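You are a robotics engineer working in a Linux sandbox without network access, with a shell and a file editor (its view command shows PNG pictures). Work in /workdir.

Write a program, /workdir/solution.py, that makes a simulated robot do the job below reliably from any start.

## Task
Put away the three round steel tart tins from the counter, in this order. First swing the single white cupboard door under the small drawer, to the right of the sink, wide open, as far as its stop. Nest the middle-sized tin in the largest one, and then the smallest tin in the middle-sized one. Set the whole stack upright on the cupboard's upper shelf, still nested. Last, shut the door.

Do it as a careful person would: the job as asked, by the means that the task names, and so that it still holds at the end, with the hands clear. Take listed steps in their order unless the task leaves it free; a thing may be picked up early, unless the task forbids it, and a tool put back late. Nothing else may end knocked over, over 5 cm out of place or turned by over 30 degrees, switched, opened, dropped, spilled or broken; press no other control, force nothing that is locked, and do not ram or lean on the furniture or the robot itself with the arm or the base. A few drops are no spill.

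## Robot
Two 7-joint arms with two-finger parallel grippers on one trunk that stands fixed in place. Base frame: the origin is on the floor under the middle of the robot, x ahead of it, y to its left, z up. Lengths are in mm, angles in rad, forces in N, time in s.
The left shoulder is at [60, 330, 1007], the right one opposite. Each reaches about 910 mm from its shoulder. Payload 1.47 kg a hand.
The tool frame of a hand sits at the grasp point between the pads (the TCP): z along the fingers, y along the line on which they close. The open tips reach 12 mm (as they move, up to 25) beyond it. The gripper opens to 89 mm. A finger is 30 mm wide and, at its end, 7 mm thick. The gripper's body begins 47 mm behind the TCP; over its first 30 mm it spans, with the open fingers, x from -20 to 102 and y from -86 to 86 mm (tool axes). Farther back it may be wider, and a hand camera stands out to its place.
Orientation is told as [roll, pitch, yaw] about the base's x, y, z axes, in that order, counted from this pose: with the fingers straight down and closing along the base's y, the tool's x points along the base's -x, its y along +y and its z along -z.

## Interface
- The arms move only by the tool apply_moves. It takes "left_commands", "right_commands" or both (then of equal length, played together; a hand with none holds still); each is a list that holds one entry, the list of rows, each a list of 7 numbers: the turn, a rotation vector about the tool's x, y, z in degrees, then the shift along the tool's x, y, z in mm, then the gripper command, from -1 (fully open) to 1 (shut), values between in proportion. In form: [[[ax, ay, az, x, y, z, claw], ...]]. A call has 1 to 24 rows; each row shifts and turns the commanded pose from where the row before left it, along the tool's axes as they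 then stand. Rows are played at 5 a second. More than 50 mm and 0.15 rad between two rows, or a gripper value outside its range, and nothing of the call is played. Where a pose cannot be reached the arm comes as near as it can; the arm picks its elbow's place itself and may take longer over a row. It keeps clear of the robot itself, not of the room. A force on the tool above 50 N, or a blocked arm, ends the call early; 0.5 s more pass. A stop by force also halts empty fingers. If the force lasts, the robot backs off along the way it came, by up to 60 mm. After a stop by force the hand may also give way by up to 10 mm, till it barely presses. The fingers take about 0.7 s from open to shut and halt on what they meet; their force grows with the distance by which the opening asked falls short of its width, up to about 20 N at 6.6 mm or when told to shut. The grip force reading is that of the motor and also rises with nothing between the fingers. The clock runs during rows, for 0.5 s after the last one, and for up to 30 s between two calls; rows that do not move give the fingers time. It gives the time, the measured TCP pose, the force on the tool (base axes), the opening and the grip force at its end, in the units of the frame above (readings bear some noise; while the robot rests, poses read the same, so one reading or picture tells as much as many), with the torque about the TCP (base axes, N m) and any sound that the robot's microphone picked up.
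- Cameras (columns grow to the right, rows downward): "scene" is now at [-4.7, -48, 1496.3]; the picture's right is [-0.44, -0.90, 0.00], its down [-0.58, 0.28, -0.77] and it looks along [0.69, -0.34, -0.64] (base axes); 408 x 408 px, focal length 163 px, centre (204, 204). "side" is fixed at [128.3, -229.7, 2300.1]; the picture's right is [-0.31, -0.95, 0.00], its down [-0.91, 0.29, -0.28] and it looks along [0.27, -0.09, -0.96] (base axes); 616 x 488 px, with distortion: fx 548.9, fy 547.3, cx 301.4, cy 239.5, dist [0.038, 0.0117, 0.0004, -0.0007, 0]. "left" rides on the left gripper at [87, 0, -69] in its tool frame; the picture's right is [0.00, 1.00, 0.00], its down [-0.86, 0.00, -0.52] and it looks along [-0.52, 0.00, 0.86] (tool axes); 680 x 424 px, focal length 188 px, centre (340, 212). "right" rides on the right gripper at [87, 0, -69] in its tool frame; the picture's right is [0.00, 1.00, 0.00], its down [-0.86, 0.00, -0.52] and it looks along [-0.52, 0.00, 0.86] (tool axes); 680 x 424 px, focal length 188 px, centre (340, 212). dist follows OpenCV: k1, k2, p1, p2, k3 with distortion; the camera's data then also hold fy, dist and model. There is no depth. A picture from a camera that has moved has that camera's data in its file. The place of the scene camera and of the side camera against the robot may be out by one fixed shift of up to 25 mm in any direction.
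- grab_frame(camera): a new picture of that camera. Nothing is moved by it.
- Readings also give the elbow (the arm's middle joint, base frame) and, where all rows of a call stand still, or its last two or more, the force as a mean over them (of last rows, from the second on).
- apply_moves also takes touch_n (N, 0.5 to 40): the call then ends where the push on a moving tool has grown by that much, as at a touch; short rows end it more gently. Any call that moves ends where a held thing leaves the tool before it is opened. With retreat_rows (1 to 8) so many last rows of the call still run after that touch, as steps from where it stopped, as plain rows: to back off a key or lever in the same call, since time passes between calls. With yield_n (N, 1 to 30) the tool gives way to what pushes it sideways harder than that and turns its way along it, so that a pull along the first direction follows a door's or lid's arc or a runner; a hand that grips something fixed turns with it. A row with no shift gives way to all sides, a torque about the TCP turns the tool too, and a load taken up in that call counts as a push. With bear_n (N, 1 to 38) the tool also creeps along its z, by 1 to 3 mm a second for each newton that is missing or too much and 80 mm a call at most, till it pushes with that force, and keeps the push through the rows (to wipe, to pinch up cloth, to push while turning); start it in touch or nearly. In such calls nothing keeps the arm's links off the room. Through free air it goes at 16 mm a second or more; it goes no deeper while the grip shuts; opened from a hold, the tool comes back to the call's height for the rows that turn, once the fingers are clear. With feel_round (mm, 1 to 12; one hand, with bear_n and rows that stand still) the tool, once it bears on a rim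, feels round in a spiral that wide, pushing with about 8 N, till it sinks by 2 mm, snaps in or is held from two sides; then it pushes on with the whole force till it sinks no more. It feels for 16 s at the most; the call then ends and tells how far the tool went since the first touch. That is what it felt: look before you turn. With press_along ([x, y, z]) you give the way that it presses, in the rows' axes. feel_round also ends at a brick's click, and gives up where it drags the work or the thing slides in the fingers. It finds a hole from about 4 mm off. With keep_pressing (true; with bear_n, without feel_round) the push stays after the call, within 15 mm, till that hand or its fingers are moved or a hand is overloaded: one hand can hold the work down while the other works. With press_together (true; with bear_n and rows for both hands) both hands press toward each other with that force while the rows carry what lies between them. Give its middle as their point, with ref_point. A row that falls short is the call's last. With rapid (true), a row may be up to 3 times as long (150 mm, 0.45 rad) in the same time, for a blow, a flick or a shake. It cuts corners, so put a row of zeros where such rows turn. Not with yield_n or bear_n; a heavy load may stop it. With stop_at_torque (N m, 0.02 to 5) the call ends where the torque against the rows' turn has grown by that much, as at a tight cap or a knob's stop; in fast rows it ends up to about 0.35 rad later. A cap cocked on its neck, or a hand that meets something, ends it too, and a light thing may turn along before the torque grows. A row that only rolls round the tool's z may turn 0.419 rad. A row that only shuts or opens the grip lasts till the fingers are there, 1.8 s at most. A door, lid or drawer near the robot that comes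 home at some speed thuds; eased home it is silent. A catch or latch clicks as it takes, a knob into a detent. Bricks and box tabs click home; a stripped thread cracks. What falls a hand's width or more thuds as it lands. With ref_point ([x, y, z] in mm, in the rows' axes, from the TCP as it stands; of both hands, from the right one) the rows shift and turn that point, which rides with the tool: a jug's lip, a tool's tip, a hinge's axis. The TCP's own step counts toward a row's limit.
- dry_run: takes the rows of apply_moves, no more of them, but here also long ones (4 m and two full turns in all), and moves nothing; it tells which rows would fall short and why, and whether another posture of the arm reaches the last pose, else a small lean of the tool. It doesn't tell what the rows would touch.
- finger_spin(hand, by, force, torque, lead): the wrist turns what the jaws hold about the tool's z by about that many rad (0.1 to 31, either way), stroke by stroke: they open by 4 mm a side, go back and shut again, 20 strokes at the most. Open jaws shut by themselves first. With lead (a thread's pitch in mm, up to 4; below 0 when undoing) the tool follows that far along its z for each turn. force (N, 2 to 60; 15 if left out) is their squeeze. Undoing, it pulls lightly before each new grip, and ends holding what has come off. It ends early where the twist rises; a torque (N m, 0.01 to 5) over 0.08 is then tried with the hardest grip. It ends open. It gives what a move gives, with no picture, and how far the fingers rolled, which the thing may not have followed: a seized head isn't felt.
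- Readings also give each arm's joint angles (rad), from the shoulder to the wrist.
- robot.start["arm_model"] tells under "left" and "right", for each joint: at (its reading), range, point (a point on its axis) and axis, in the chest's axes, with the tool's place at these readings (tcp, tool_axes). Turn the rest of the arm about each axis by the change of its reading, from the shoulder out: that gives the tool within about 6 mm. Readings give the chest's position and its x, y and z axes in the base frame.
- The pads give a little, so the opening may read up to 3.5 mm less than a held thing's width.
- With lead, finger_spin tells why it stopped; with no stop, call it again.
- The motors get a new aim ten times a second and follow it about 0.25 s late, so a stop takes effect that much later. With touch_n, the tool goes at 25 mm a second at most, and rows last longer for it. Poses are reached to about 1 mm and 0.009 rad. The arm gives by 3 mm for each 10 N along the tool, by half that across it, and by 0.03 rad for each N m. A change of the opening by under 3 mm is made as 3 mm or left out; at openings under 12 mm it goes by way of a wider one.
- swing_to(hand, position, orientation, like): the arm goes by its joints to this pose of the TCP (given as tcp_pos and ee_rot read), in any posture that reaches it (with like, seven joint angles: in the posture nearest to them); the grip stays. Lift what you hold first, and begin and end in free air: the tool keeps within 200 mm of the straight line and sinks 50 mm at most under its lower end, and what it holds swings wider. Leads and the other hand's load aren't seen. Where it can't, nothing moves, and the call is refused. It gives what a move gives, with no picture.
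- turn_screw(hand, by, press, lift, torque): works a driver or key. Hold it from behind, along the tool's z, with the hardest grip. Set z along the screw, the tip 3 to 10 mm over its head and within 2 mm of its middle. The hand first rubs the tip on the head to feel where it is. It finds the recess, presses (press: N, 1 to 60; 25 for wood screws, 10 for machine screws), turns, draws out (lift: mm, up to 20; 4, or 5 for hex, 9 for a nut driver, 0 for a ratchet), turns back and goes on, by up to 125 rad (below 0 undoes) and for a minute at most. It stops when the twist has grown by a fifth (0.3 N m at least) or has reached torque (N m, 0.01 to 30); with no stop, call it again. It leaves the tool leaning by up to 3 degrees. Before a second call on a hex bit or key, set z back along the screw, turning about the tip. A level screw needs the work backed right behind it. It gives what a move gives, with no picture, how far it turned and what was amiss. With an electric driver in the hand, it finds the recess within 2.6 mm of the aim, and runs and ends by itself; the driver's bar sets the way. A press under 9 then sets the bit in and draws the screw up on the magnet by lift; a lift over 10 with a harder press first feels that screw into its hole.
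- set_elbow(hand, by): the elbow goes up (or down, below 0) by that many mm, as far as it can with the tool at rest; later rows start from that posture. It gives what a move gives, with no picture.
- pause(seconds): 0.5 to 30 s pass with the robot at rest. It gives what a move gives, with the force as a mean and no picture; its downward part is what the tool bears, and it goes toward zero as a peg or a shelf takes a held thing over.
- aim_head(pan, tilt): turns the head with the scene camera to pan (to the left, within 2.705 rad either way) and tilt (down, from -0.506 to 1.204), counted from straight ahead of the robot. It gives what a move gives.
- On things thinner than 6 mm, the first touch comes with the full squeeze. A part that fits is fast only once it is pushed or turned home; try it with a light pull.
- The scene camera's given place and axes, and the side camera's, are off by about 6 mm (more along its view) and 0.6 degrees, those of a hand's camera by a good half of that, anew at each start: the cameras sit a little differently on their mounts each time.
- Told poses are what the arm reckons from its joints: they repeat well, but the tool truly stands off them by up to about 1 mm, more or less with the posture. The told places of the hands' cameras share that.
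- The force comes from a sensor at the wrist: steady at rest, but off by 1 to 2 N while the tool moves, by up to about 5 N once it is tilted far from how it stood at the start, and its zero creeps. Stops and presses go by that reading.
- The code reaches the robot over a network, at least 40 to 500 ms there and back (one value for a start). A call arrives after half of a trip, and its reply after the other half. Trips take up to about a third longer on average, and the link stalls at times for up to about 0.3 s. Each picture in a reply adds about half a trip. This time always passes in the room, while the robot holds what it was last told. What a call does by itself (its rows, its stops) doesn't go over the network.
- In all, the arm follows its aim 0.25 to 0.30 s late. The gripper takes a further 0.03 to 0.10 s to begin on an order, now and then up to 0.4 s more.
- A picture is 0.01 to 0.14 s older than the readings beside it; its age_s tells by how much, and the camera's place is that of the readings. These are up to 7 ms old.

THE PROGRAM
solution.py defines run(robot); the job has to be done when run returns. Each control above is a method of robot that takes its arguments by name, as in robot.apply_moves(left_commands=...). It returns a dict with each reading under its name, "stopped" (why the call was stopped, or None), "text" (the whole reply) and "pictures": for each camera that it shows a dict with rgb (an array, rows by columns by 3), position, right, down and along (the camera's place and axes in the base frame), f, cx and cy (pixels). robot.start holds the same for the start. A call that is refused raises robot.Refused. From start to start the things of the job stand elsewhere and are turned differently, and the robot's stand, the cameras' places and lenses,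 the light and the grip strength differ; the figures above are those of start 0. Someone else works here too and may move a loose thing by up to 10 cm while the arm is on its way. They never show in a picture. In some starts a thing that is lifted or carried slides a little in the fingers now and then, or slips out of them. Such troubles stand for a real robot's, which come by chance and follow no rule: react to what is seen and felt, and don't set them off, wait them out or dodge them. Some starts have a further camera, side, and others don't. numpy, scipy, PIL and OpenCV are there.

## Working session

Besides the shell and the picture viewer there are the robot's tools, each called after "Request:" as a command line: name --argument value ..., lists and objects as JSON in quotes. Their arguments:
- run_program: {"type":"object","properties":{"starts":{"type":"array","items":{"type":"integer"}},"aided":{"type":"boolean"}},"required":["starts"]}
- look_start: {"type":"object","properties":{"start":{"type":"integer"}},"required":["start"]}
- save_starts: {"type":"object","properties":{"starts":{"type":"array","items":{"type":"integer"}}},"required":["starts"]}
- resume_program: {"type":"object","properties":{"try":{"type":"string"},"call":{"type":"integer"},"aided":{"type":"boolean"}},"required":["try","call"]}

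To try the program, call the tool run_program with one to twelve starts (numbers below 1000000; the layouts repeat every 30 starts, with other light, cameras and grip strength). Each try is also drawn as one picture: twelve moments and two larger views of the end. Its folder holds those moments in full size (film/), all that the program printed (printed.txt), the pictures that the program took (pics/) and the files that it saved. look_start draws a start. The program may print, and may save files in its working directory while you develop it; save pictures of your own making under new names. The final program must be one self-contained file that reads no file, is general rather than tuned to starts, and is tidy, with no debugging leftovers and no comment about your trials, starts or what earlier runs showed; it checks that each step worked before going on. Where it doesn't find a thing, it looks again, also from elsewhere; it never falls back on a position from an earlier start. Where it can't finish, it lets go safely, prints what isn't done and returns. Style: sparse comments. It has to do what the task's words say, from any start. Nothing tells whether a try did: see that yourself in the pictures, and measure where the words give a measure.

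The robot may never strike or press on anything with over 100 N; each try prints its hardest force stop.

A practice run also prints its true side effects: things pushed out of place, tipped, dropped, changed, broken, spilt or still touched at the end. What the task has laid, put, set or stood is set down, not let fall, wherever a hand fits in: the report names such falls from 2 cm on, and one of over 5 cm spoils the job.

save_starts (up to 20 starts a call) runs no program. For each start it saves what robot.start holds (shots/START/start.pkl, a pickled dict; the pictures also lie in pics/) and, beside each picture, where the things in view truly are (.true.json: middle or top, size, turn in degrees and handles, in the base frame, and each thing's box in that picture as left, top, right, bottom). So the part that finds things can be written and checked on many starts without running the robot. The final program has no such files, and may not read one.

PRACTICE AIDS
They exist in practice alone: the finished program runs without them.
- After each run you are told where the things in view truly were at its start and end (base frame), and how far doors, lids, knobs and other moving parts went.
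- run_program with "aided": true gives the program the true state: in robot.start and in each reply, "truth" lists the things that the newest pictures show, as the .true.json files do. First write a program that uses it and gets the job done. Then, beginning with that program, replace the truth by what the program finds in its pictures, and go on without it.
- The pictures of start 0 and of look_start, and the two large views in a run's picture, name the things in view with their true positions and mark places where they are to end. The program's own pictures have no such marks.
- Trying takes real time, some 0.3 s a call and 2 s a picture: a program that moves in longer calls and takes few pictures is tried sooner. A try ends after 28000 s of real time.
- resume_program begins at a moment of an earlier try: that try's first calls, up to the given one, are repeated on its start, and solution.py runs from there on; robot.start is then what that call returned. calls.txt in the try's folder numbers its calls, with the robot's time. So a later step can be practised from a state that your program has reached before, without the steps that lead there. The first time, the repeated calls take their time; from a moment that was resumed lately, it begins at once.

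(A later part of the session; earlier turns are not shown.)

Request:
run_program --starts '[1,7,18,24,27,3,13,8]' --aided true

```text
start 1: the program crashed; ended at 14 s after 10 calls; force stops 0; side effects: none; picture: runs/018_start1/film.png
truly, at the start (base frame, mm): pan cabinet door middle [508.0, -464.0, 413.0], turned to 0.0 degrees (shut 0.0, open 105.0); tart mold middle [498.0, -446.0, 926.0], turned 99.0 degrees; tart mold middle [686.0, -472.0, 926.0], turned -105.0 degrees; tart mold middle [711.0, -346.0, 926.0], turned 3.0 degrees
truly, at the end (base frame, mm): pan cabinet door middle [508.0, -464.0, 413.0], turned to 0.0 degrees (shut 0.0, open 105.0); tart mold middle [498.0, -446.0, 926.0], turned 99.0 degrees; tart mold middle [686.0, -472.0, 926.0], turned -105.0 degrees; tart mold middle [711.0, -346.0, 926.0], turned 3.0 degrees; cutlery drawer middle [686.0, -462.0, 778.0], slid to 0.0 (shut 0.0, open 359.0); dish brush middle [850.0, -381.0, 930.0], turned 75.0 degrees; dishwasher start button middle [484.0, 493.0, 785.0], slid to -0.0 (shut 0.0, open 3.0); wine glass middle [980.0, -390.0, 1015.0], turned -90.0 degrees
truly, parts that move: pan cabinet door turns from 0 (shut) to 105 (open) degrees: 0 at the start, 0 to 0 on the way, 0 at the end; dishwasher start button slides from 0 (shut) to 3 (open) mm: -0 at the start, -0 to -0 on the way, -0 at the end; cutlery drawer slides from 0 (shut) to 359 (open) mm: 0 at the start, 0 to 0 on the way, 0 at the end
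plan look there right cost 0.1 slack 66 [0.15, 0.15, 0.05, 0.3]
plan look there right cost 0.0 slack 64 [0.15, 0.15, -0.02, 0.3]
Traceback (most recent call last):
  File "solution.py", line 1032, in run
    job.persist(*step)
    ~~~~~~~~~~~^^^^^^^
  File "solution.py", line 700, in persist
    return step()
  File "solution.py", line 725, in find_cupboard
    return self.survey()
           ~~~~~~~~~~~^^
  File "solution.py", line 829, in survey
    found.update(self.eyes.find_tins(self.view(place, target)))
                 ~~~~~~~~~~~~~~~~~~~^^^^^^^^^^^^^^^^^^^^^^^^^^
  File "solution.py", line 1077, in find_tins
    return {n: f for n, f in self.tins(T).items() if abs(f[2] - COUNTER_Z) < 2 or (known and n in known)}
                             ~~~~~~~~~^^^
  File "solution.py", line 1066, in tins
    n = min(TINS, key=lambda n: abs(2 * TINS[n] - t['size'][0]))
  File "solution.py", line 1066, in <lambda>
    n = min(TINS, key=lambda n: abs(2 * TINS[n] - t['size'][0]))
                                                  ~^^^^^^^^
KeyError: 'size'

start 7: the program ran to its end; ended at 243 s after 161 calls; force stops 0; side effects: none; picture: runs/018_start7/film.png
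truly, at the start (base frame, mm): pan cabinet door middle [617.0, 103.0, 413.0], turned to 0.0 degrees (shut 0.0, open 105.0); tart mold middle [767.0, 6.0, 926.0], turned -6.0 degrees; tart mold middle [696.0, 335.0, 926.0], turned -16.0 degrees; tart mold middle [482.0, 253.0, 926.0], turned -174.0 degrees
truly, at the end (base frame, mm): pan cabinet door middle [644.0, -205.0, 413.0], turned to 105.0 degrees (shut 0.0, open 105.0); tart mold middle [658.0, 202.0, 435.0], turned -47.0 degrees; tart mold middle [657.0, 202.0, 431.0], turned -51.0 degrees; tart mold middle [658.0, 203.0, 439.0], turned 152.0 degrees; pan cabinet upper shelf top [822.0, 313.0, 420.0], turned -45.0 degrees; dish brush middle [800.0, 403.0, 930.0], turned 120.0 degrees; cutlery drawer middle [741.0, 229.0, 778.0], slid to 0.0 (shut 0.0, open 359.0)
truly, parts that move: pan cabinet door turns from 0 (shut) to 105 (open) degrees: 0 at the start, 0 to 105 on the way, 105 at the end; faucet spout turns from -70 (shut) to 70 (open) degrees: 0 at the start, 0 to 0 on the way, 0 at the end; cold tap turns from 0 (shut) to 80 (open) degrees: 0 at the start, 0 to 0 on the way, 0 at the end; hand soap pump slides from 0 (shut) to 14 (open) mm: -0 at the start, -0 to -0 on the way, -0 at the end; soap pump slides from 0 (shut) to 14 (open) mm: -0 at the start, -0 to -0 on the way, -0 at the end; hot tap turns from 0 (shut) to 80 (open) degrees: 0 at the start, 0 to 0 on the way, 0 at the end; cutlery drawer slides from 0 (shut) to 359 (open) mm: 0 at the start, 0 to 0 on the way, 0 at the end; right sink cabinet door turns from 0 (shut) to 105 (open) degrees: 0 at the start, 0 to 0 on the way, 0 at the end
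shoved [-0.14, -0.14, -0.1] posture error [0.03, 0.03, 0.05, -0.03, 0.12, 0.06, 0.0]
home True 105.01 [-0.14, 0.57, 0.4]
home True 104.91 [-0.28, 0.57, 0.2]
door [105.0]
plan take the middle tin left cost 0.5 slack 23 [0.54, -0.77, -0.18]
width 55.6 [0.64, -0.49, 0.3]
true tilt [0]
true tilt [0]
in hand [-1.05, 1.58, 0.09] [0.0, 0.0, 0.0]
entered 0.0 55.6
stack {'middle': [229.8, 289.2, 919.0], 'large': [228.4, 289.2, 915.0]} ['middle']
plan take the small tin left cost 0.3 slack 22 [0.48, 1.56, -0.06]
width 43.6 [-0.64, 0.07, 0.8]
true tilt [0]
true tilt [1]
in hand [0.68, -0.19, 0.18] [-0.0, 0.0, -0.0]
entered 0.0 43.6
stack {'middle': [238.3, 296.3, 919.0], 'large': [237.6, 297.0, 915.0], 'small': [239.0, 297.0, 923.0]} ['middle', 'small']
plan reach the shelf left cost 0.6 slack 19 [1.0, 0.1, 115.3, 228.6, 47.8, -48.8, 40.5]
plan take the large tin left cost 1.3 slack 16 [1.58]
width 64.8 [-0.99, -0.42, 0.7]
true tilt [0]
true tilt [0]
in hand [0.18, -0.58, 0.07] [-0.0, -0.0, -0.0]
true tilt [0]
in hand [1.26, -1.32, 1.36] [0.0, -0.0, 0.0]
Trying again: the left arm stopped short: stopped in row 9 (left hand): the arm was blocked (forearm on something outside); the commanded pose is now the measured one.
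plan look there left cost 0.0 slack 76 [0.15, -0.08, -0.05, 0.67]
plan look there left cost 0.0 slack 32 [0.04, -0.15, -0.0, 0.7]
stack {'middle': [236.9, 296.3, 919.0], 'large': [236.9, 296.3, 915.0], 'small': [236.2, 295.6, 923.0]} ['middle', 'small']
survey {'large': [236.9, 296.3, 915.0]} ['middle', 'small']
plan reach the shelf left cost 0.5 slack 19 [1.0, 0.2, 115.3, 246.6, 55.1, -18.5, 50.1]
plan take the large tin left cost 1.2 slack 16 [1.53]
width 65.6 [-0.99, -0.28, 0.9]
true tilt [0]
true tilt [0]
in hand [0.23, 0.32, 0.34] [-0.0, -0.0, -0.0]
true tilt [0]
in hand [0.7, -1.29, 1.63] [-0.0, 0.0, -0.0]
set True [-5.8, -9.2, 3.8] [-0.28, -0.14, 0.8] posture error [0.03, 0.01, -0.02, -0.03, 0.04, 0.01, -0.02]
Trying again: the left arm stopped short: stopped in row 2 (left hand): the arm was blocked; the commanded pose is now the measured one.
plan look there left cost 0.1 slack 38 [0.03, -0.15, -0.05, 0.7]
plan look there left cost 0.0 slack 40 [0.0, 0.11, 0.03, 0.53]
plan look there left cost 0.2 slack 75 [0.15, -0.15, 0.02, 0.3]
plan look there left cost 0.0 slack 75 [-0.15, 0.15, 0.01, 0.43]
Stopped: not all three tins were found. Not done: nest the middle tin, nest the small tin, set the stack on the shelf, shut the door, clear the hands.

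start 18: the program ran to its end; ended at 230 s after 130 calls; force stops 0; side effects: none; picture: runs/018_start18/film.png
truly, at the start (base frame, mm): pan cabinet door middle [597.0, -192.0, 413.0], turned to 0.0 degrees (shut 0.0, open 105.0); tart mold middle [734.0, -478.0, 926.0], turned 134.0 degrees; tart mold middle [687.0, -259.0, 926.0], turned 91.0 degrees; tart mold middle [770.0, -84.0, 926.0], turned 62.0 degrees
truly, at the end (base frame, mm): pan cabinet door middle [597.0, -192.0, 413.0], turned to 0.0 degrees (shut 0.0, open 105.0); tart mold middle [618.0, -306.0, 435.0], turned 108.0 degrees; tart mold middle [618.0, -306.0, 431.0], turned 85.0 degrees; tart mold middle [618.0, -308.0, 439.0], turned 76.0 degrees
truly, parts that move: pan cabinet door turns from 0 (shut) to 105 (open) degrees: 0 at the start, 0 to 93.8 on the way, 0 at the end; cutlery drawer slides from 0 (shut) to 359 (open) mm: 0 at the start, 0 to 0 on the way, 0 at the end; right sink cabinet door turns from 0 (shut) to 105 (open) degrees: 0 at the start, 0 to 0 on the way, 0 at the end; hand soap pump slides from 0 (shut) to 14 (open) mm: -0 at the start, -0 to -0 on the way, -0 at the end; cold tap turns from 0 (shut) to 80 (open) degrees: 0 at the start, 0 to 0 on the way, 0 at the end
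plan look there left cost 0.1 slack 90 [-0.15, 0.15, 0.05, 0.3]
plan look there left cost 0.0 slack 90 [-0.13, 0.14, -0.0, 0.3]
survey {'middle': [306.9, 89.1, 915.0], 'large': [118.8, 210.7, 915.0], 'small': [53.7, 393.2, 915.0]} []
plan reach the knob left cost 3.2 slack 3 [0.86, 0.01, 0.83]
knob 31.6 [0.85, -0.71, 0.0] [-0.06, 0.18, -0.09]
pull None [1.56, -0.71, -0.1] 31.6
pull None [0.28, 1.13, 0.5] 31.6
pull None [0.92, -0.07, 0.1] 31.6
plan push the door left cost 1.2 slack 15 [338.7, 590.4, 0.7, -0.5, 3.1, 0.4, 1.3, 0.9]
shoved [-0.35, -0.78, -0.1] posture error [0.07, -0.08, -0.17, -0.27, -0.23, 0.47, 0.12]
home True 93.71 [-1.06, 0.92, 0.5]
home True 93.71 [-0.42, 0.0, -0.1]
door [93.8]
plan take the middle tin right cost 0.3 slack 23 [0.52, -0.16, -0.39]
width 55.1 [0.07, -1.34, 0.3]
true tilt [0]
true tilt [0]
in hand [0.34, 0.33, 0.55] [0.0, 0.0, 0.0]
entered -0.4 55.1
stack {'middle': [132.2, 214.3, 919.0], 'large': [131.5, 213.5, 915.0]} ['middle']
plan take the small tin right cost 0.3 slack 22 [0.5, 0.81, 0.28]
width 42.3 [-0.35, -0.78, 0.4]
true tilt [0]
true tilt [0]
in hand [-0.14, -0.03, -0.45] [0.0, 0.0, 0.0]
entered 0.1 42.3
stack {'middle': [128.0, 225.6, 919.0], 'large': [128.0, 225.6, 915.0], 'small': [129.4, 227.0, 923.0]} ['middle', 'small']
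plan reach the shelf right cost 0.7 slack 26 [0.7, 0.1, 102.9, 129.3, 53.9, 28.0, 16.7]
plan take the large tin right cost 1.3 slack 18 [-0.55]
width 66.7 [0.21, -1.48, -0.4]
true tilt [0]
true tilt [1]
in hand [0.1, -0.41, -0.56] [-0.0, -0.0, -0.0]
true tilt [1]
in hand [0.27, -0.15, 0.12] [-0.0, 0.0, -0.0]
set True [0.17, 0.73, 0.09] [0.28, -0.99, -0.3] posture error [-0.02, 0.0, 0.03, -0.01, -0.05, -0.01, 0.02]
shelf {'middle': [103.2, 128.7, 424.0], 'large': [103.2, 128.7, 420.0], 'small': [104.7, 127.3, 428.0]}
plan push the door right cost 2.3 slack 12 [206.6, 597.7, 0.8, 0.9, -3.3, -0.2, 0.7, 0.3]
shoved [-1.0, -4.1, -0.7] posture error [-0.0, -0.02, -0.02, 0.02, -0.05, -0.03, 0.02]
home True 0.15 [-1.77, -3.89, -0.8]
home True 0.3 [-2.19, -3.89, -0.8]
door [0.0]
The tins stand nested on the upper shelf and the door is shut.

start 24: the program ran to its end; ended at 272 s after 172 calls; force stops 0; side effects: none; picture: runs/018_start24/film.png
truly, at the start (base frame, mm): pan cabinet door middle [633.0, -86.0, 413.0], turned to 0.0 degrees (shut 0.0, open 105.0); tart mold middle [690.0, -246.0, 926.0], turned 53.0 degrees; tart mold middle [561.0, -198.0, 926.0], turned -96.0 degrees; tart mold middle [684.0, -90.0, 926.0], turned -122.0 degrees
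truly, at the end (base frame, mm): pan cabinet door middle [633.0, -86.0, 413.0], turned to 0.0 degrees (shut 0.0, open 105.0); tart mold middle [654.0, -187.0, 435.0], turned 93.0 degrees; tart mold middle [654.0, -188.0, 431.0], turned -57.0 degrees; tart mold middle [653.0, -186.0, 439.0], turned -98.0 degrees
truly, parts that move: pan cabinet door turns from 0 (shut) to 105 (open) degrees: 0 at the start, 0 to 102.5 on the way, 0 at the end; cutlery drawer slides from 0 (shut) to 359 (open) mm: 0 at the start, 0 to 0 on the way, 0 at the end; hand soap pump slides from 0 (shut) to 14 (open) mm: -0 at the start, -0 to -0 on the way, -0 at the end; right sink cabinet door turns from 0 (shut) to 105 (open) degrees: 0 at the start, 0 to 0 on the way, 0 at the end
 0.6, -0.5, -3.0, 0.4, 1.2, -0.0]
shoved [-0.21, 0.07, -0.5] posture error [0.04, -0.0, -0.1, -0.12, -0.13, 0.19, 0.01]
home True 102.5 [-0.35, 0.78, -0.1]
home True 102.5 [-0.07, 0.64, -0.8]
door [102.4]
plan take the middle tin right cost 0.3 slack 23 [0.51, 0.1, -0.05]
shifted 1 59.14
shifted 0 27.51
width 55.5 [0.07, 0.35, -0.1]
true tilt [0]
Trying again: the right arm stopped short: stopped in row 6 (right hand): the held thing left the tool; the commanded pose is now the measured one.
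plan look there right cost 0.0 slack 90 [0.15, -0.15, -0.0, 0.34]
survey {'middle': [132.9, 202.2, 915.0], 'large': [36.8, 65.1, 915.0], 'small': [47.4, 228.4, 915.0]} []
plan take the middle tin right cost 0.2 slack 23 [0.49, -0.2, 0.02]
width 54.0 [0.28, 0.42, -0.4]
true tilt [0]
Trying again: the right arm stopped short: stopped in row 5 (right hand): the held thing left the tool; the commanded pose is now the measured one.
plan look there right cost 0.0 slack 90 [0.15, -0.09, 0.01, 0.4]
survey {'middle': [133.6, 204.4, 915.0], 'large': [36.8, 65.1, 915.0], 'small': [47.4, 228.4, 915.0]} []
plan take the middle tin right cost 0.2 slack 23 [0.5, -0.2, 0.01]
width 51.9 [0.49, 0.07, 0.2]
true tilt [0]
true tilt [1]
in hand [-0.07, 1.6, 0.84] [0.0, 0.0, 0.0]
entered 0.1 51.9
stack {'middle': [46.0, 71.4, 919.0], 'large': [46.7, 72.1, 915.0]} ['middle']
plan take the small tin right cost 0.3 slack 22 [0.5, -0.18, -0.2]
width 40.5 [0.49, 0.21, -0.3]
true tilt [0]
true tilt [2]
in hand [-0.04, 1.46, 1.09] [-0.0, -0.0, -0.0]
entered 0.0 40.5
stack {'middle': [56.6, 77.8, 919.0], 'large': [55.9, 77.1, 915.0], 'small': [57.3, 77.1, 923.0]} ['middle', 'small']
plan reach the shelf right cost 1.3 slack 19 [1.0, -0.1, 94.6, 137.9, 77.5, 39.3, 35.5]
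plan take the large tin right cost 1.4 slack 16 [-1.53]
width 67.2 [1.34, 0.07, -0.7]
true tilt [0]
true tilt [0]
in hand [1.06, -0.23, 0.15] [-0.0, 0.0, -0.0]
true tilt [0]
in hand [-0.82, 0.17, -0.7] [0.0, -0.0, 0.0]
set True [0.36, 0.87, 1.0] [1.27, 0.14, -0.2] posture error [0.01, 0.01, -0.02, -0.01, 0.03, -0.0, -0.02]
shelf {'middle': [94.8, 138.6, 424.0], 'large': [95.5, 137.9, 420.0], 'small': [93.3, 138.6, 428.0]}
plan push the door right cost 1.9 slack 15 [212.0, 587.4, 0.9, 0.8, 2.3, -0.2, 0.7, 0.8]
shoved [0.07, 1.2, -0.1] posture error [-0.02, -0.0, -0.01, 0.03, -0.07, -0.04, -0.01]
home True 0.03 [-0.21, 0.78, 0.0]
home True 0.08 [-0.21, 0.21, 0.2]
door [0.0]
The tins stand nested on the upper shelf and the door is shut.

start 27: the program ran to its end; ended at 205 s after 100 calls; force stops 0; side effects: none; picture: runs/018_start27/film.png
truly, at the start (base frame, mm): pan cabinet door middle [436.0, -558.0, 413.0], turned to 0.0 degrees (shut 0.0, open 105.0); tart mold middle [318.0, -745.0, 926.0], turned 48.0 degrees; tart mold middle [643.0, -579.0, 926.0], turned -31.0 degrees; tart mold middle [564.0, -701.0, 926.0], turned 176.0 degrees
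truly, at the end (base frame, mm): pan cabinet door middle [210.0, -358.0, 413.0], turned to 101.9 degrees (shut 0.0, open 105.0); tart mold middle [429.0, -667.0, 435.0], turned -23.0 degrees; tart mold middle [429.0, -666.0, 431.0], turned -101.0 degrees; tart mold middle [428.0, -668.0, 439.0], turned 104.0 degrees; pan cabinet upper shelf top [440.0, -853.0, 420.0], turned -180.0 degrees; cutlery drawer middle [438.0, -736.0, 778.0], slid to 0.0 (shut 0.0, open 359.0); right sink cabinet door middle [835.0, -558.0, 416.0], turned to 0.0 degrees (shut 0.0, open 105.0)
truly, parts that move: pan cabinet door turns from 0 (shut) to 105 (open) degrees: 0 at the start, 0 to 102 on the way, 101.9 at the end; cutlery drawer slides from 0 (shut) to 359 (open) mm: 0 at the start, 0 to 0 on the way, 0 at the end; right sink cabinet door turns from 0 (shut) to 105 (open) degrees: 0 at the start, 0 to 0 on the way, 0 at the end; hand soap pump slides from 0 (shut) to 14 (open) mm: -0 at the start, -0 to -0 on the way, -0 at the end
plan look there right cost 0.1 slack 90 [0.15, 0.02, 0.05, 0.3]
plan look there right cost 0.0 slack 90 [0.15, 0.03, 0.04, 0.3]
survey {'middle': [195.0, 76.0, 915.0], 'large': [29.0, 401.0, 915.0], 'small': [151.0, 322.0, 915.0]} []
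plan reach the knob right cost 2.9 slack 4 [0.89, -0.75, 0.99]
knob 31.6 [-0.0, -0.4, 0.4] [-0.86, 0.01, 0.58]
pull None [-0.3, 1.4, -0.1] 31.6
pull None [0.7, -1.9, 0.9] 31.6
pull None [3.2, -1.3, 3.6] 31.3
plan push the door right cost 0.9 slack 15 [347.4, 591.4, 0.7, -0.5, 3.2, 0.9, -0.1, 0.1]
shoved [-0.8, -1.1, 0.3] posture error [-0.11, 0.06, -0.01, -0.17, 0.04, 0.11, 0.02]
home True 101.87 [-0.2, -0.6, 0.2]
home True 101.87 [-0.8, -0.9, 0.2]
door [102.0]
plan take the middle tin right cost 0.4 slack 23 [0.5, 1.06, -0.06]
width 54.3 [0.3, 0.3, 0.2]
true tilt [0]
true tilt [0]
in hand [0.1, 0.25, 0.82] [-0.0, 0.0, -0.0]
entered 0.3 54.3
stack {'middle': [18.0, 408.0, 919.0], 'large': [18.0, 407.0, 915.0]} ['middle']
plan take the small tin right cost 0.2 slack 22 [0.49, 0.74, -0.02]
width 44.0 [0.3, 0.4, -0.1]
true tilt [0]
true tilt [0]
in hand [0.15, 0.43, 0.53] [0.0, 0.0, 0.0]
entered -0.5 44.0
stack {'middle': [10.0, 416.0, 919.0], 'large': [11.0, 416.0, 915.0], 'small': [9.0, 417.0, 923.0]} ['middle', 'small']
plan reach the shelf right cost 0.2 slack 26 [0.8, 0.1, 115.0, 187.6, 51.3, 15.2, 30.5]
plan take the large tin right cost 1.2 slack 18 [-0.42]
width 66.7 [0.9, 0.6, -0.4]
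true tilt [0]
true tilt [1]
in hand [-0.51, 0.2, 0.22] [0.0, 0.0, 0.0]
true tilt [0]
in hand [-0.33, -1.02, -0.48] [-0.0, 0.0, -0.0]
set True [0.32, -0.07, 0.41] [0.4, -0.4, 0.2] posture error [-0.0, -0.0, -0.0, 0.02, -0.06, -0.01, 0.05]
shelf {'middle': [117.0, 187.0, 424.0], 'large': [116.0, 187.0, 420.0], 'small': [118.0, 186.0, 428.0]}
Stopped: no arm can push the door. Not done: shut the door, clear the hands.

start 3: the program ran to its end; ended at 247 s after 137 calls; force stops 0; side effects: none; picture: runs/018_start3/film.png
truly, at the start (base frame, mm): pan cabinet door middle [658.0, 86.0, 413.0], turned to 0.0 degrees (shut 0.0, open 105.0); tart mold middle [776.0, -63.0, 926.0], turned 104.0 degrees; tart mold middle [763.0, 266.0, 926.0], turned 150.0 degrees; tart mold middle [842.0, 106.0, 926.0], turned 158.0 degrees
truly, at the end (base frame, mm): pan cabinet door middle [658.0, 86.0, 413.0], turned to 0.0 degrees (shut 0.0, open 105.0); tart mold middle [740.0, 178.0, 435.0], turned 70.0 degrees; tart mold middle [740.0, 178.0, 431.0], turned 128.0 degrees; tart mold middle [739.0, 178.0, 439.0], turned 106.0 degrees; pan cabinet upper shelf top [953.0, 90.0, 420.0], turned -90.0 degrees
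truly, parts that move: pan cabinet door turns from 0 (shut) to 105 (open) degrees: 0 at the start, 0 to 105 on the way, 0 at the end; cutlery drawer slides from 0 (shut) to 359 (open) mm: 0 at the start, 0 to 0 on the way, 0 at the end; right sink cabinet door turns from 0 (shut) to 105 (open) degrees: 0 at the start, 0 to 0 on the way, 0 at the end; left sink cabinet door turns from 0 (shut) to 105 (open) degrees: 0 at the start, 0 to 0 on the way, 0 at the end
plan look there right cost 0.1 slack 90 [0.12, -0.15, 0.04, 0.3]
plan look there right cost 0.0 slack 90 [0.12, -0.15, 0.03, 0.3]
survey {'middle': [126.0, 45.0, 915.0], 'large': [113.0, 374.0, 915.0], 'small': [192.0, 214.0, 915.0]} []
plan reach the knob left cost 2.7 slack 5 [0.89, 0.76, 0.99]
knob 31.2 [1.1, -3.0, 0.0] [0.11, -0.89, -1.12]
pull None [1.5, -3.5, -0.1] 31.2
pull None [1.3, -3.3, 0.0] 31.2
pull None [-1.7, 2.0, -0.1] 31.2
plan push the door left cost 0.6 slack 18 [360.0, 583.3, 1.2, -0.8, -3.1, 0.6, -0.1, -0.1]
shoved [-0.2, 0.1, -0.3] posture error [-0.06, -0.02, -0.03, 0.03, -0.11, -0.02, 0.04]
home True 104.85 [0.0, 0.8, -0.2]
home True 104.89 [-0.7, 0.9, 0.3]
door [105.0]
plan take the middle tin left cost 0.4 slack 23 [0.62, -0.83, -0.32]
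width 52.0 [-0.6, -0.4, 2.4]
true tilt [1]
true tilt [2]
in hand [-2.32, 0.42, 1.02] [0.0, 0.0, 0.0]
entered 0.2 51.6
stack {'middle': [118.0, 362.0, 919.0], 'large': [119.0, 363.0, 915.0]} ['middle']
plan take the small tin left cost 0.5 slack 21 [0.72, -0.89, -0.41]
width 40.8 [0.0, 0.0, 0.1]
true tilt [0]
true tilt [0]
in hand [-0.33, 1.33, -0.72] [0.0, 0.0, 0.0]
entered 0.2 40.8
stack {'middle': [121.0, 350.0, 919.0], 'large': [121.0, 351.0, 915.0], 'small': [120.0, 349.0, 923.0]} ['middle', 'small']
plan reach the shelf left cost 1.0 slack 24 [0.7, 0.3, 90.8, 286.4, 56.0, 1.9, 37.3]
plan take the large tin left cost 1.1 slack 18 [0.67]
width 62.8 [-0.1, 0.2, 3.0]
true tilt [0]
true tilt [0]
in hand [-0.1, 0.17, -0.65] [0.0, 0.0, 0.0]
true tilt [4]
in hand [0.74, 0.93, 2.46] [0.0, 0.0, -0.0]
set True [0.22, -0.8, 2.5] [-0.2, -0.2, -0.4] posture error [0.03, -0.02, -0.02, 0.06, 0.02, -0.03, 0.01]
shelf {'middle': [90.0, 286.0, 424.0], 'large': [90.0, 286.0, 420.0], 'small': [89.0, 286.0, 428.0]}
plan push the door right cost 1.3 slack 19 [259.2, 580.0, 1.3, 0.8, 2.9, -0.3, 0.7, 0.2]
shoved [-2.6, -1.7, -0.6] posture error [-0.05, -0.02, -0.01, 0.08, -0.08, -0.01, 0.02]
home True 0.33 [-3.1, -1.5, -0.8]
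home True 0.27 [-3.3, -2.0, -0.5]
door [0.0]
The tins stand nested on the upper shelf and the door is shut.

start 13: the program ran to its end; ended at 300 s after 155 calls; force stops 0; side effects: none; picture: runs/018_start13/film.png
truly, at the start (base frame, mm): pan cabinet door middle [608.0, 136.0, 413.0], turned to 0.0 degrees (shut 0.0, open 105.0); tart mold middle [792.0, 232.0, 926.0], turned 0.0 degrees; tart mold middle [674.0, 209.0, 926.0], turned 143.0 degrees; tart mold middle [696.0, 300.0, 926.0], turned -136.0 degrees
truly, at the end (base frame, mm): pan cabinet door middle [608.0, 136.0, 413.0], turned to 0.0 degrees (shut 0.0, open 105.0); tart mold middle [716.0, 194.0, 435.0], turned 4.0 degrees; tart mold middle [716.0, 195.0, 431.0], turned 148.0 degrees; tart mold middle [716.0, 193.0, 439.0], turned -139.0 degrees; pan cabinet upper shelf top [903.0, 140.0, 420.0], turned -90.0 degrees
truly, parts that move: pan cabinet door turns from 0 (shut) to 105 (open) degrees: 0 at the start, 0 to 105 on the way, 0 at the end; cutlery drawer slides from 0 (shut) to 359 (open) mm: 0 at the start, 0 to 0 on the way, 0 at the end; right sink cabinet door turns from 0 (shut) to 105 (open) degrees: 0 at the start, 0 to 0 on the way, 0 at the end; cold tap turns from 0 (shut) to 80 (open) degrees: 0 at the start, 0 to 0 on the way, 0 at the end; faucet spout turns from -70 (shut) to 70 (open) degrees: 0 at the start, 0 to 0 on the way, 0 at the end; hot tap turns from 0 (shut) to 80 (open) degrees: 0 at the start, 0 to 0 on the way, 0 at the end; left sink cabinet door turns from 0 (shut) to 105 (open) degrees: 0 at the start, 0 to 0 on the way, 0 at the end
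 [0.15, -0.15, -0.01, 0.3]
plan look there right cost 0.0 slack 90 [0.15, -0.15, 0.03, 0.34]
survey {'middle': [192.0, 290.0, 915.0], 'large': [74.0, 267.0, 915.0], 'small': [96.0, 358.0, 915.0]} []
plan reach the knob left cost 2.7 slack 5 [0.88, 0.77, 1.0]
knob 31.2 [0.7, -0.6, 0.0] [-0.33, -0.61, 0.18]
pull None [0.5, 1.2, 0.9] 31.2
pull None [0.6, 0.1, -0.2] 31.2
pull None [2.2, -1.2, -0.3] 31.2
plan push the door left cost 0.6 slack 18 [360.0, 589.6, 1.3, -1.1, -3.3, 0.6, -0.2, -0.1]
shoved [0.1, 1.7, -0.9] posture error [0.0, -0.05, -0.06, 0.02, -0.08, 0.04, 0.06]
home True 104.82 [-0.3, 2.5, -0.2]
home True 104.85 [-0.2, 1.8, -0.5]
door [105.0]
plan take the middle tin left cost 0.3 slack 23 [0.5, -0.95, -0.03]
width 55.1 [-0.5, 0.7, 0.3]
true tilt [0]
Trying again: the left arm stopped short: stopped in row 5 (left hand): the held thing left the tool; the commanded pose is now the measured one.
plan look there left cost 0.1 slack 90 [0.15, 0.15, 0.04, 0.3]
survey {'middle': [194.0, 291.0, 915.0], 'large': [74.0, 267.0, 915.0], 'small': [96.0, 358.0, 915.0]} []
plan take the middle tin left cost 0.2 slack 23 [0.52, -0.71, -0.16]
width 55.9 [0.4, 0.6, 2.2]
true tilt [0]
true tilt [1]
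in hand [0.82, 0.24, 0.59] [-0.0, 0.0, -0.0]
entered -0.1 55.5
stack {'middle': [82.0, 257.0, 919.0], 'large': [81.0, 258.0, 915.0]} ['middle']
plan take the small tin left cost 0.2 slack 22 [0.51, -0.97, -0.18]
shifted 0 55.97
width 43.7 [-0.3, 0.6, 1.8]
true tilt [0]
true tilt [1]
in hand [-0.69, 0.74, 0.55] [-0.0, 0.0, -0.0]
entered 0.2 43.3
stack {'middle': [87.0, 246.0, 919.0], 'large': [87.0, 246.0, 915.0], 'small': [88.0, 246.0, 923.0]} ['middle', 'small']
plan reach the shelf left cost 0.2 slack 26 [0.8, -0.2, 115.0, 252.8, 51.9, -26.5, 37.1]
plan take the large tin left cost 1.1 slack 18 [-0.28]
width 63.8 [0.4, 1.3, 2.4]
true tilt [0]
true tilt [0]
in hand [-0.08, 0.36, 0.06] [0.0, 0.0, 0.0]
true tilt [4]
in hand [-0.9, -0.27, 0.65] [0.0, 0.0, 0.0]
set True [-0.18, -0.15, 2.7] [-0.3, 1.1, -0.3] posture error [0.01, -0.02, -0.02, 0.03, -0.01, -0.0, 0.03]
shelf {'middle': [116.0, 252.0, 424.0], 'large': [116.0, 253.0, 420.0], 'small': [116.0, 251.0, 428.0]}
plan push the door right cost 1.2 slack 18 [287.5, 643.1, 0.9, 1.1, 3.3, 0.1, 0.9, 0.2]
shoved [0.1, 1.7, -1.3] posture error [-0.06, -0.03, -0.01, 0.1, -0.08, 0.02, 0.01]
home True 0.06 [0.0, 1.4, -1.6]
home True 0.04 [-0.9, 0.7, -1.4]
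door [0.0]
The tins stand nested on the upper shelf and the door is shut.

start 8: the program ran to its end; ended at 442 s after 307 calls; force stops 0; side effects: none; picture: runs/018_start8/film.png
truly, at the start (base frame, mm): pan cabinet door middle [687.0, 103.0, 413.0], turned to 0.0 degrees (shut 0.0, open 105.0); tart mold middle [684.0, 142.0, 926.0], turned -96.0 degrees; tart mold middle [754.0, 331.0, 926.0], turned 162.0 degrees; tart mold middle [604.0, 313.0, 926.0], turned -132.0 degrees
truly, at the end (base frame, mm): pan cabinet door middle [687.0, 103.0, 413.0], turned to 0.0 degrees (shut 0.0, open 105.0); tart mold middle [706.0, 235.0, 435.0], turned -124.0 degrees; tart mold middle [705.0, 234.0, 431.0], turned 111.0 degrees; tart mold middle [706.0, 237.0, 439.0], turned -179.0 degrees; pan cabinet upper shelf top [893.0, 313.0, 420.0], turned -45.0 degrees
truly, parts that move: pan cabinet door turns from 0 (shut) to 105 (open) degrees: 0 at the start, 0 to 105 on the way, 0 at the end; faucet spout turns from -70 (shut) to 70 (open) degrees: 0 at the start, 0 to 0 on the way, 0 at the end; cutlery drawer slides from 0 (shut) to 359 (open) mm: 0 at the start, 0 to 0 on the way, 0 at the end; right sink cabinet door turns from 0 (shut) to 105 (open) degrees: 0 at the start, 0 to 0 on the way, 0 at the end; hot tap turns from 0 (shut) to 80 (open) degrees: 0 at the start, 0 to 0 on the way, 0 at the end; cold tap turns from 0 (shut) to 80 (open) degrees: 0 at the start, 0 to 0 on the way, 0 at the end; hand soap pump slides from 0 (shut) to 14 (open) mm: -0 at the start, -0 to -0 on the way, -0 at the end; dishwasher start button slides from 0 (shut) to 3 (open) mm: -0 at the start, -0 to -0 on the way, -0 at the end
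23.0]} ['middle', 'small']
survey {'large': [241.8, 316.8, 915.0]} ['middle', 'small']
plan reach the shelf left cost 0.6 slack 19 [1.0, 0.0, 114.9, 279.8, 77.7, -6.9, 12.9]
plan take the large tin left cost 1.3 slack 16 [1.26]
width 65.5 [-0.57, 0.85, -1.8]
true tilt [0]
true tilt [1]
in hand [0.33, 0.14, 0.01] [0.0, 0.0, 0.0]
true tilt [0]
in hand [0.3, -0.82, 0.26] [0.0, -0.0, 0.0]
Trying again: the left arm stopped short: stopped in row 9 (left hand): the arm was blocked (forearm on something outside); the commanded pose is now the measured one.
plan look there left cost 0.0 slack 90 [0.15, -0.02, -0.01, 0.65]
plan look there left cost 0.0 slack 51 [-0.12, -0.15, 0.05, 0.45]
stack {'middle': [243.2, 316.8, 919.0], 'large': [242.5, 316.1, 915.0], 'small': [244.7, 318.2, 923.0]} ['middle', 'small']
survey {'large': [242.5, 316.1, 915.0]} ['middle', 'small']
plan reach the shelf left cost 0.6 slack 19 [1.0, 0.0, 115.1, 278.6, 79.6, -6.1, 43.0]
plan take the large tin left cost 1.2 slack 16 [1.22]
width 62.8 [-0.21, 1.2, -1.8]
true tilt [0]
true tilt [0]
in hand [0.23, -0.75, 0.17] [-0.0, -0.0, -0.0]
true tilt [2]
in hand [-5.5, -0.0, 1.8] [0.0, 0.0, 0.0]
Trying again: the left arm stopped short: stopped in row 9 (left hand): the arm was blocked (forearm on something outside); the commanded pose is now the measured one.
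plan look there left cost 0.0 slack 90 [0.15, -0.01, -0.02, 0.55]
plan look there left cost 0.0 slack 41 [-0.13, -0.15, -0.01, 0.36]
stack {'middle': [242.5, 314.7, 919.0], 'large': [243.2, 315.4, 915.0], 'small': [242.5, 313.2, 923.0]} ['middle', 'small']
survey {'large': [243.2, 315.4, 915.0]} ['middle', 'small']
plan reach the shelf left cost 0.6 slack 19 [1.0, -0.0, 115.2, 274.6, 41.9, -48.1, 43.4]
plan take the large tin left cost 1.2 slack 16 [1.25]
width 63.1 [-0.07, 1.2, -1.6]
true tilt [0]
true tilt [0]
in hand [-0.32, 0.73, -0.5] [-0.0, -0.0, -0.0]
true tilt [0]
in hand [-5.3, 1.3, 3.4] [0.0, -0.0, 0.0]
set True [-0.89, -0.58, 0.72] [-0.64, 0.92, -1.9] posture error [0.03, -0.05, -0.05, 0.08, 0.03, -0.04, 0.03]
shelf {'middle': [115.3, 275.1, 424.0], 'large': [113.8, 275.1, 420.0], 'small': [116.7, 276.5, 428.0]}
plan push the door right cost 4.3 slack 1 [315.9, 674.5, 0.3, -0.1, -2.7, 0.3, 0.8, -0.6]
shoved [-1.2, -1.06, -0.6] posture error [-0.03, -0.03, -0.01, 0.05, -0.02, 0.06, -0.05]
home True 0.04 [-1.7, -0.99, -0.9]
home True 0.07 [-1.63, -1.2, -0.6]
door [0.0]
The tins stand nested on the upper shelf and the door is shut.
```

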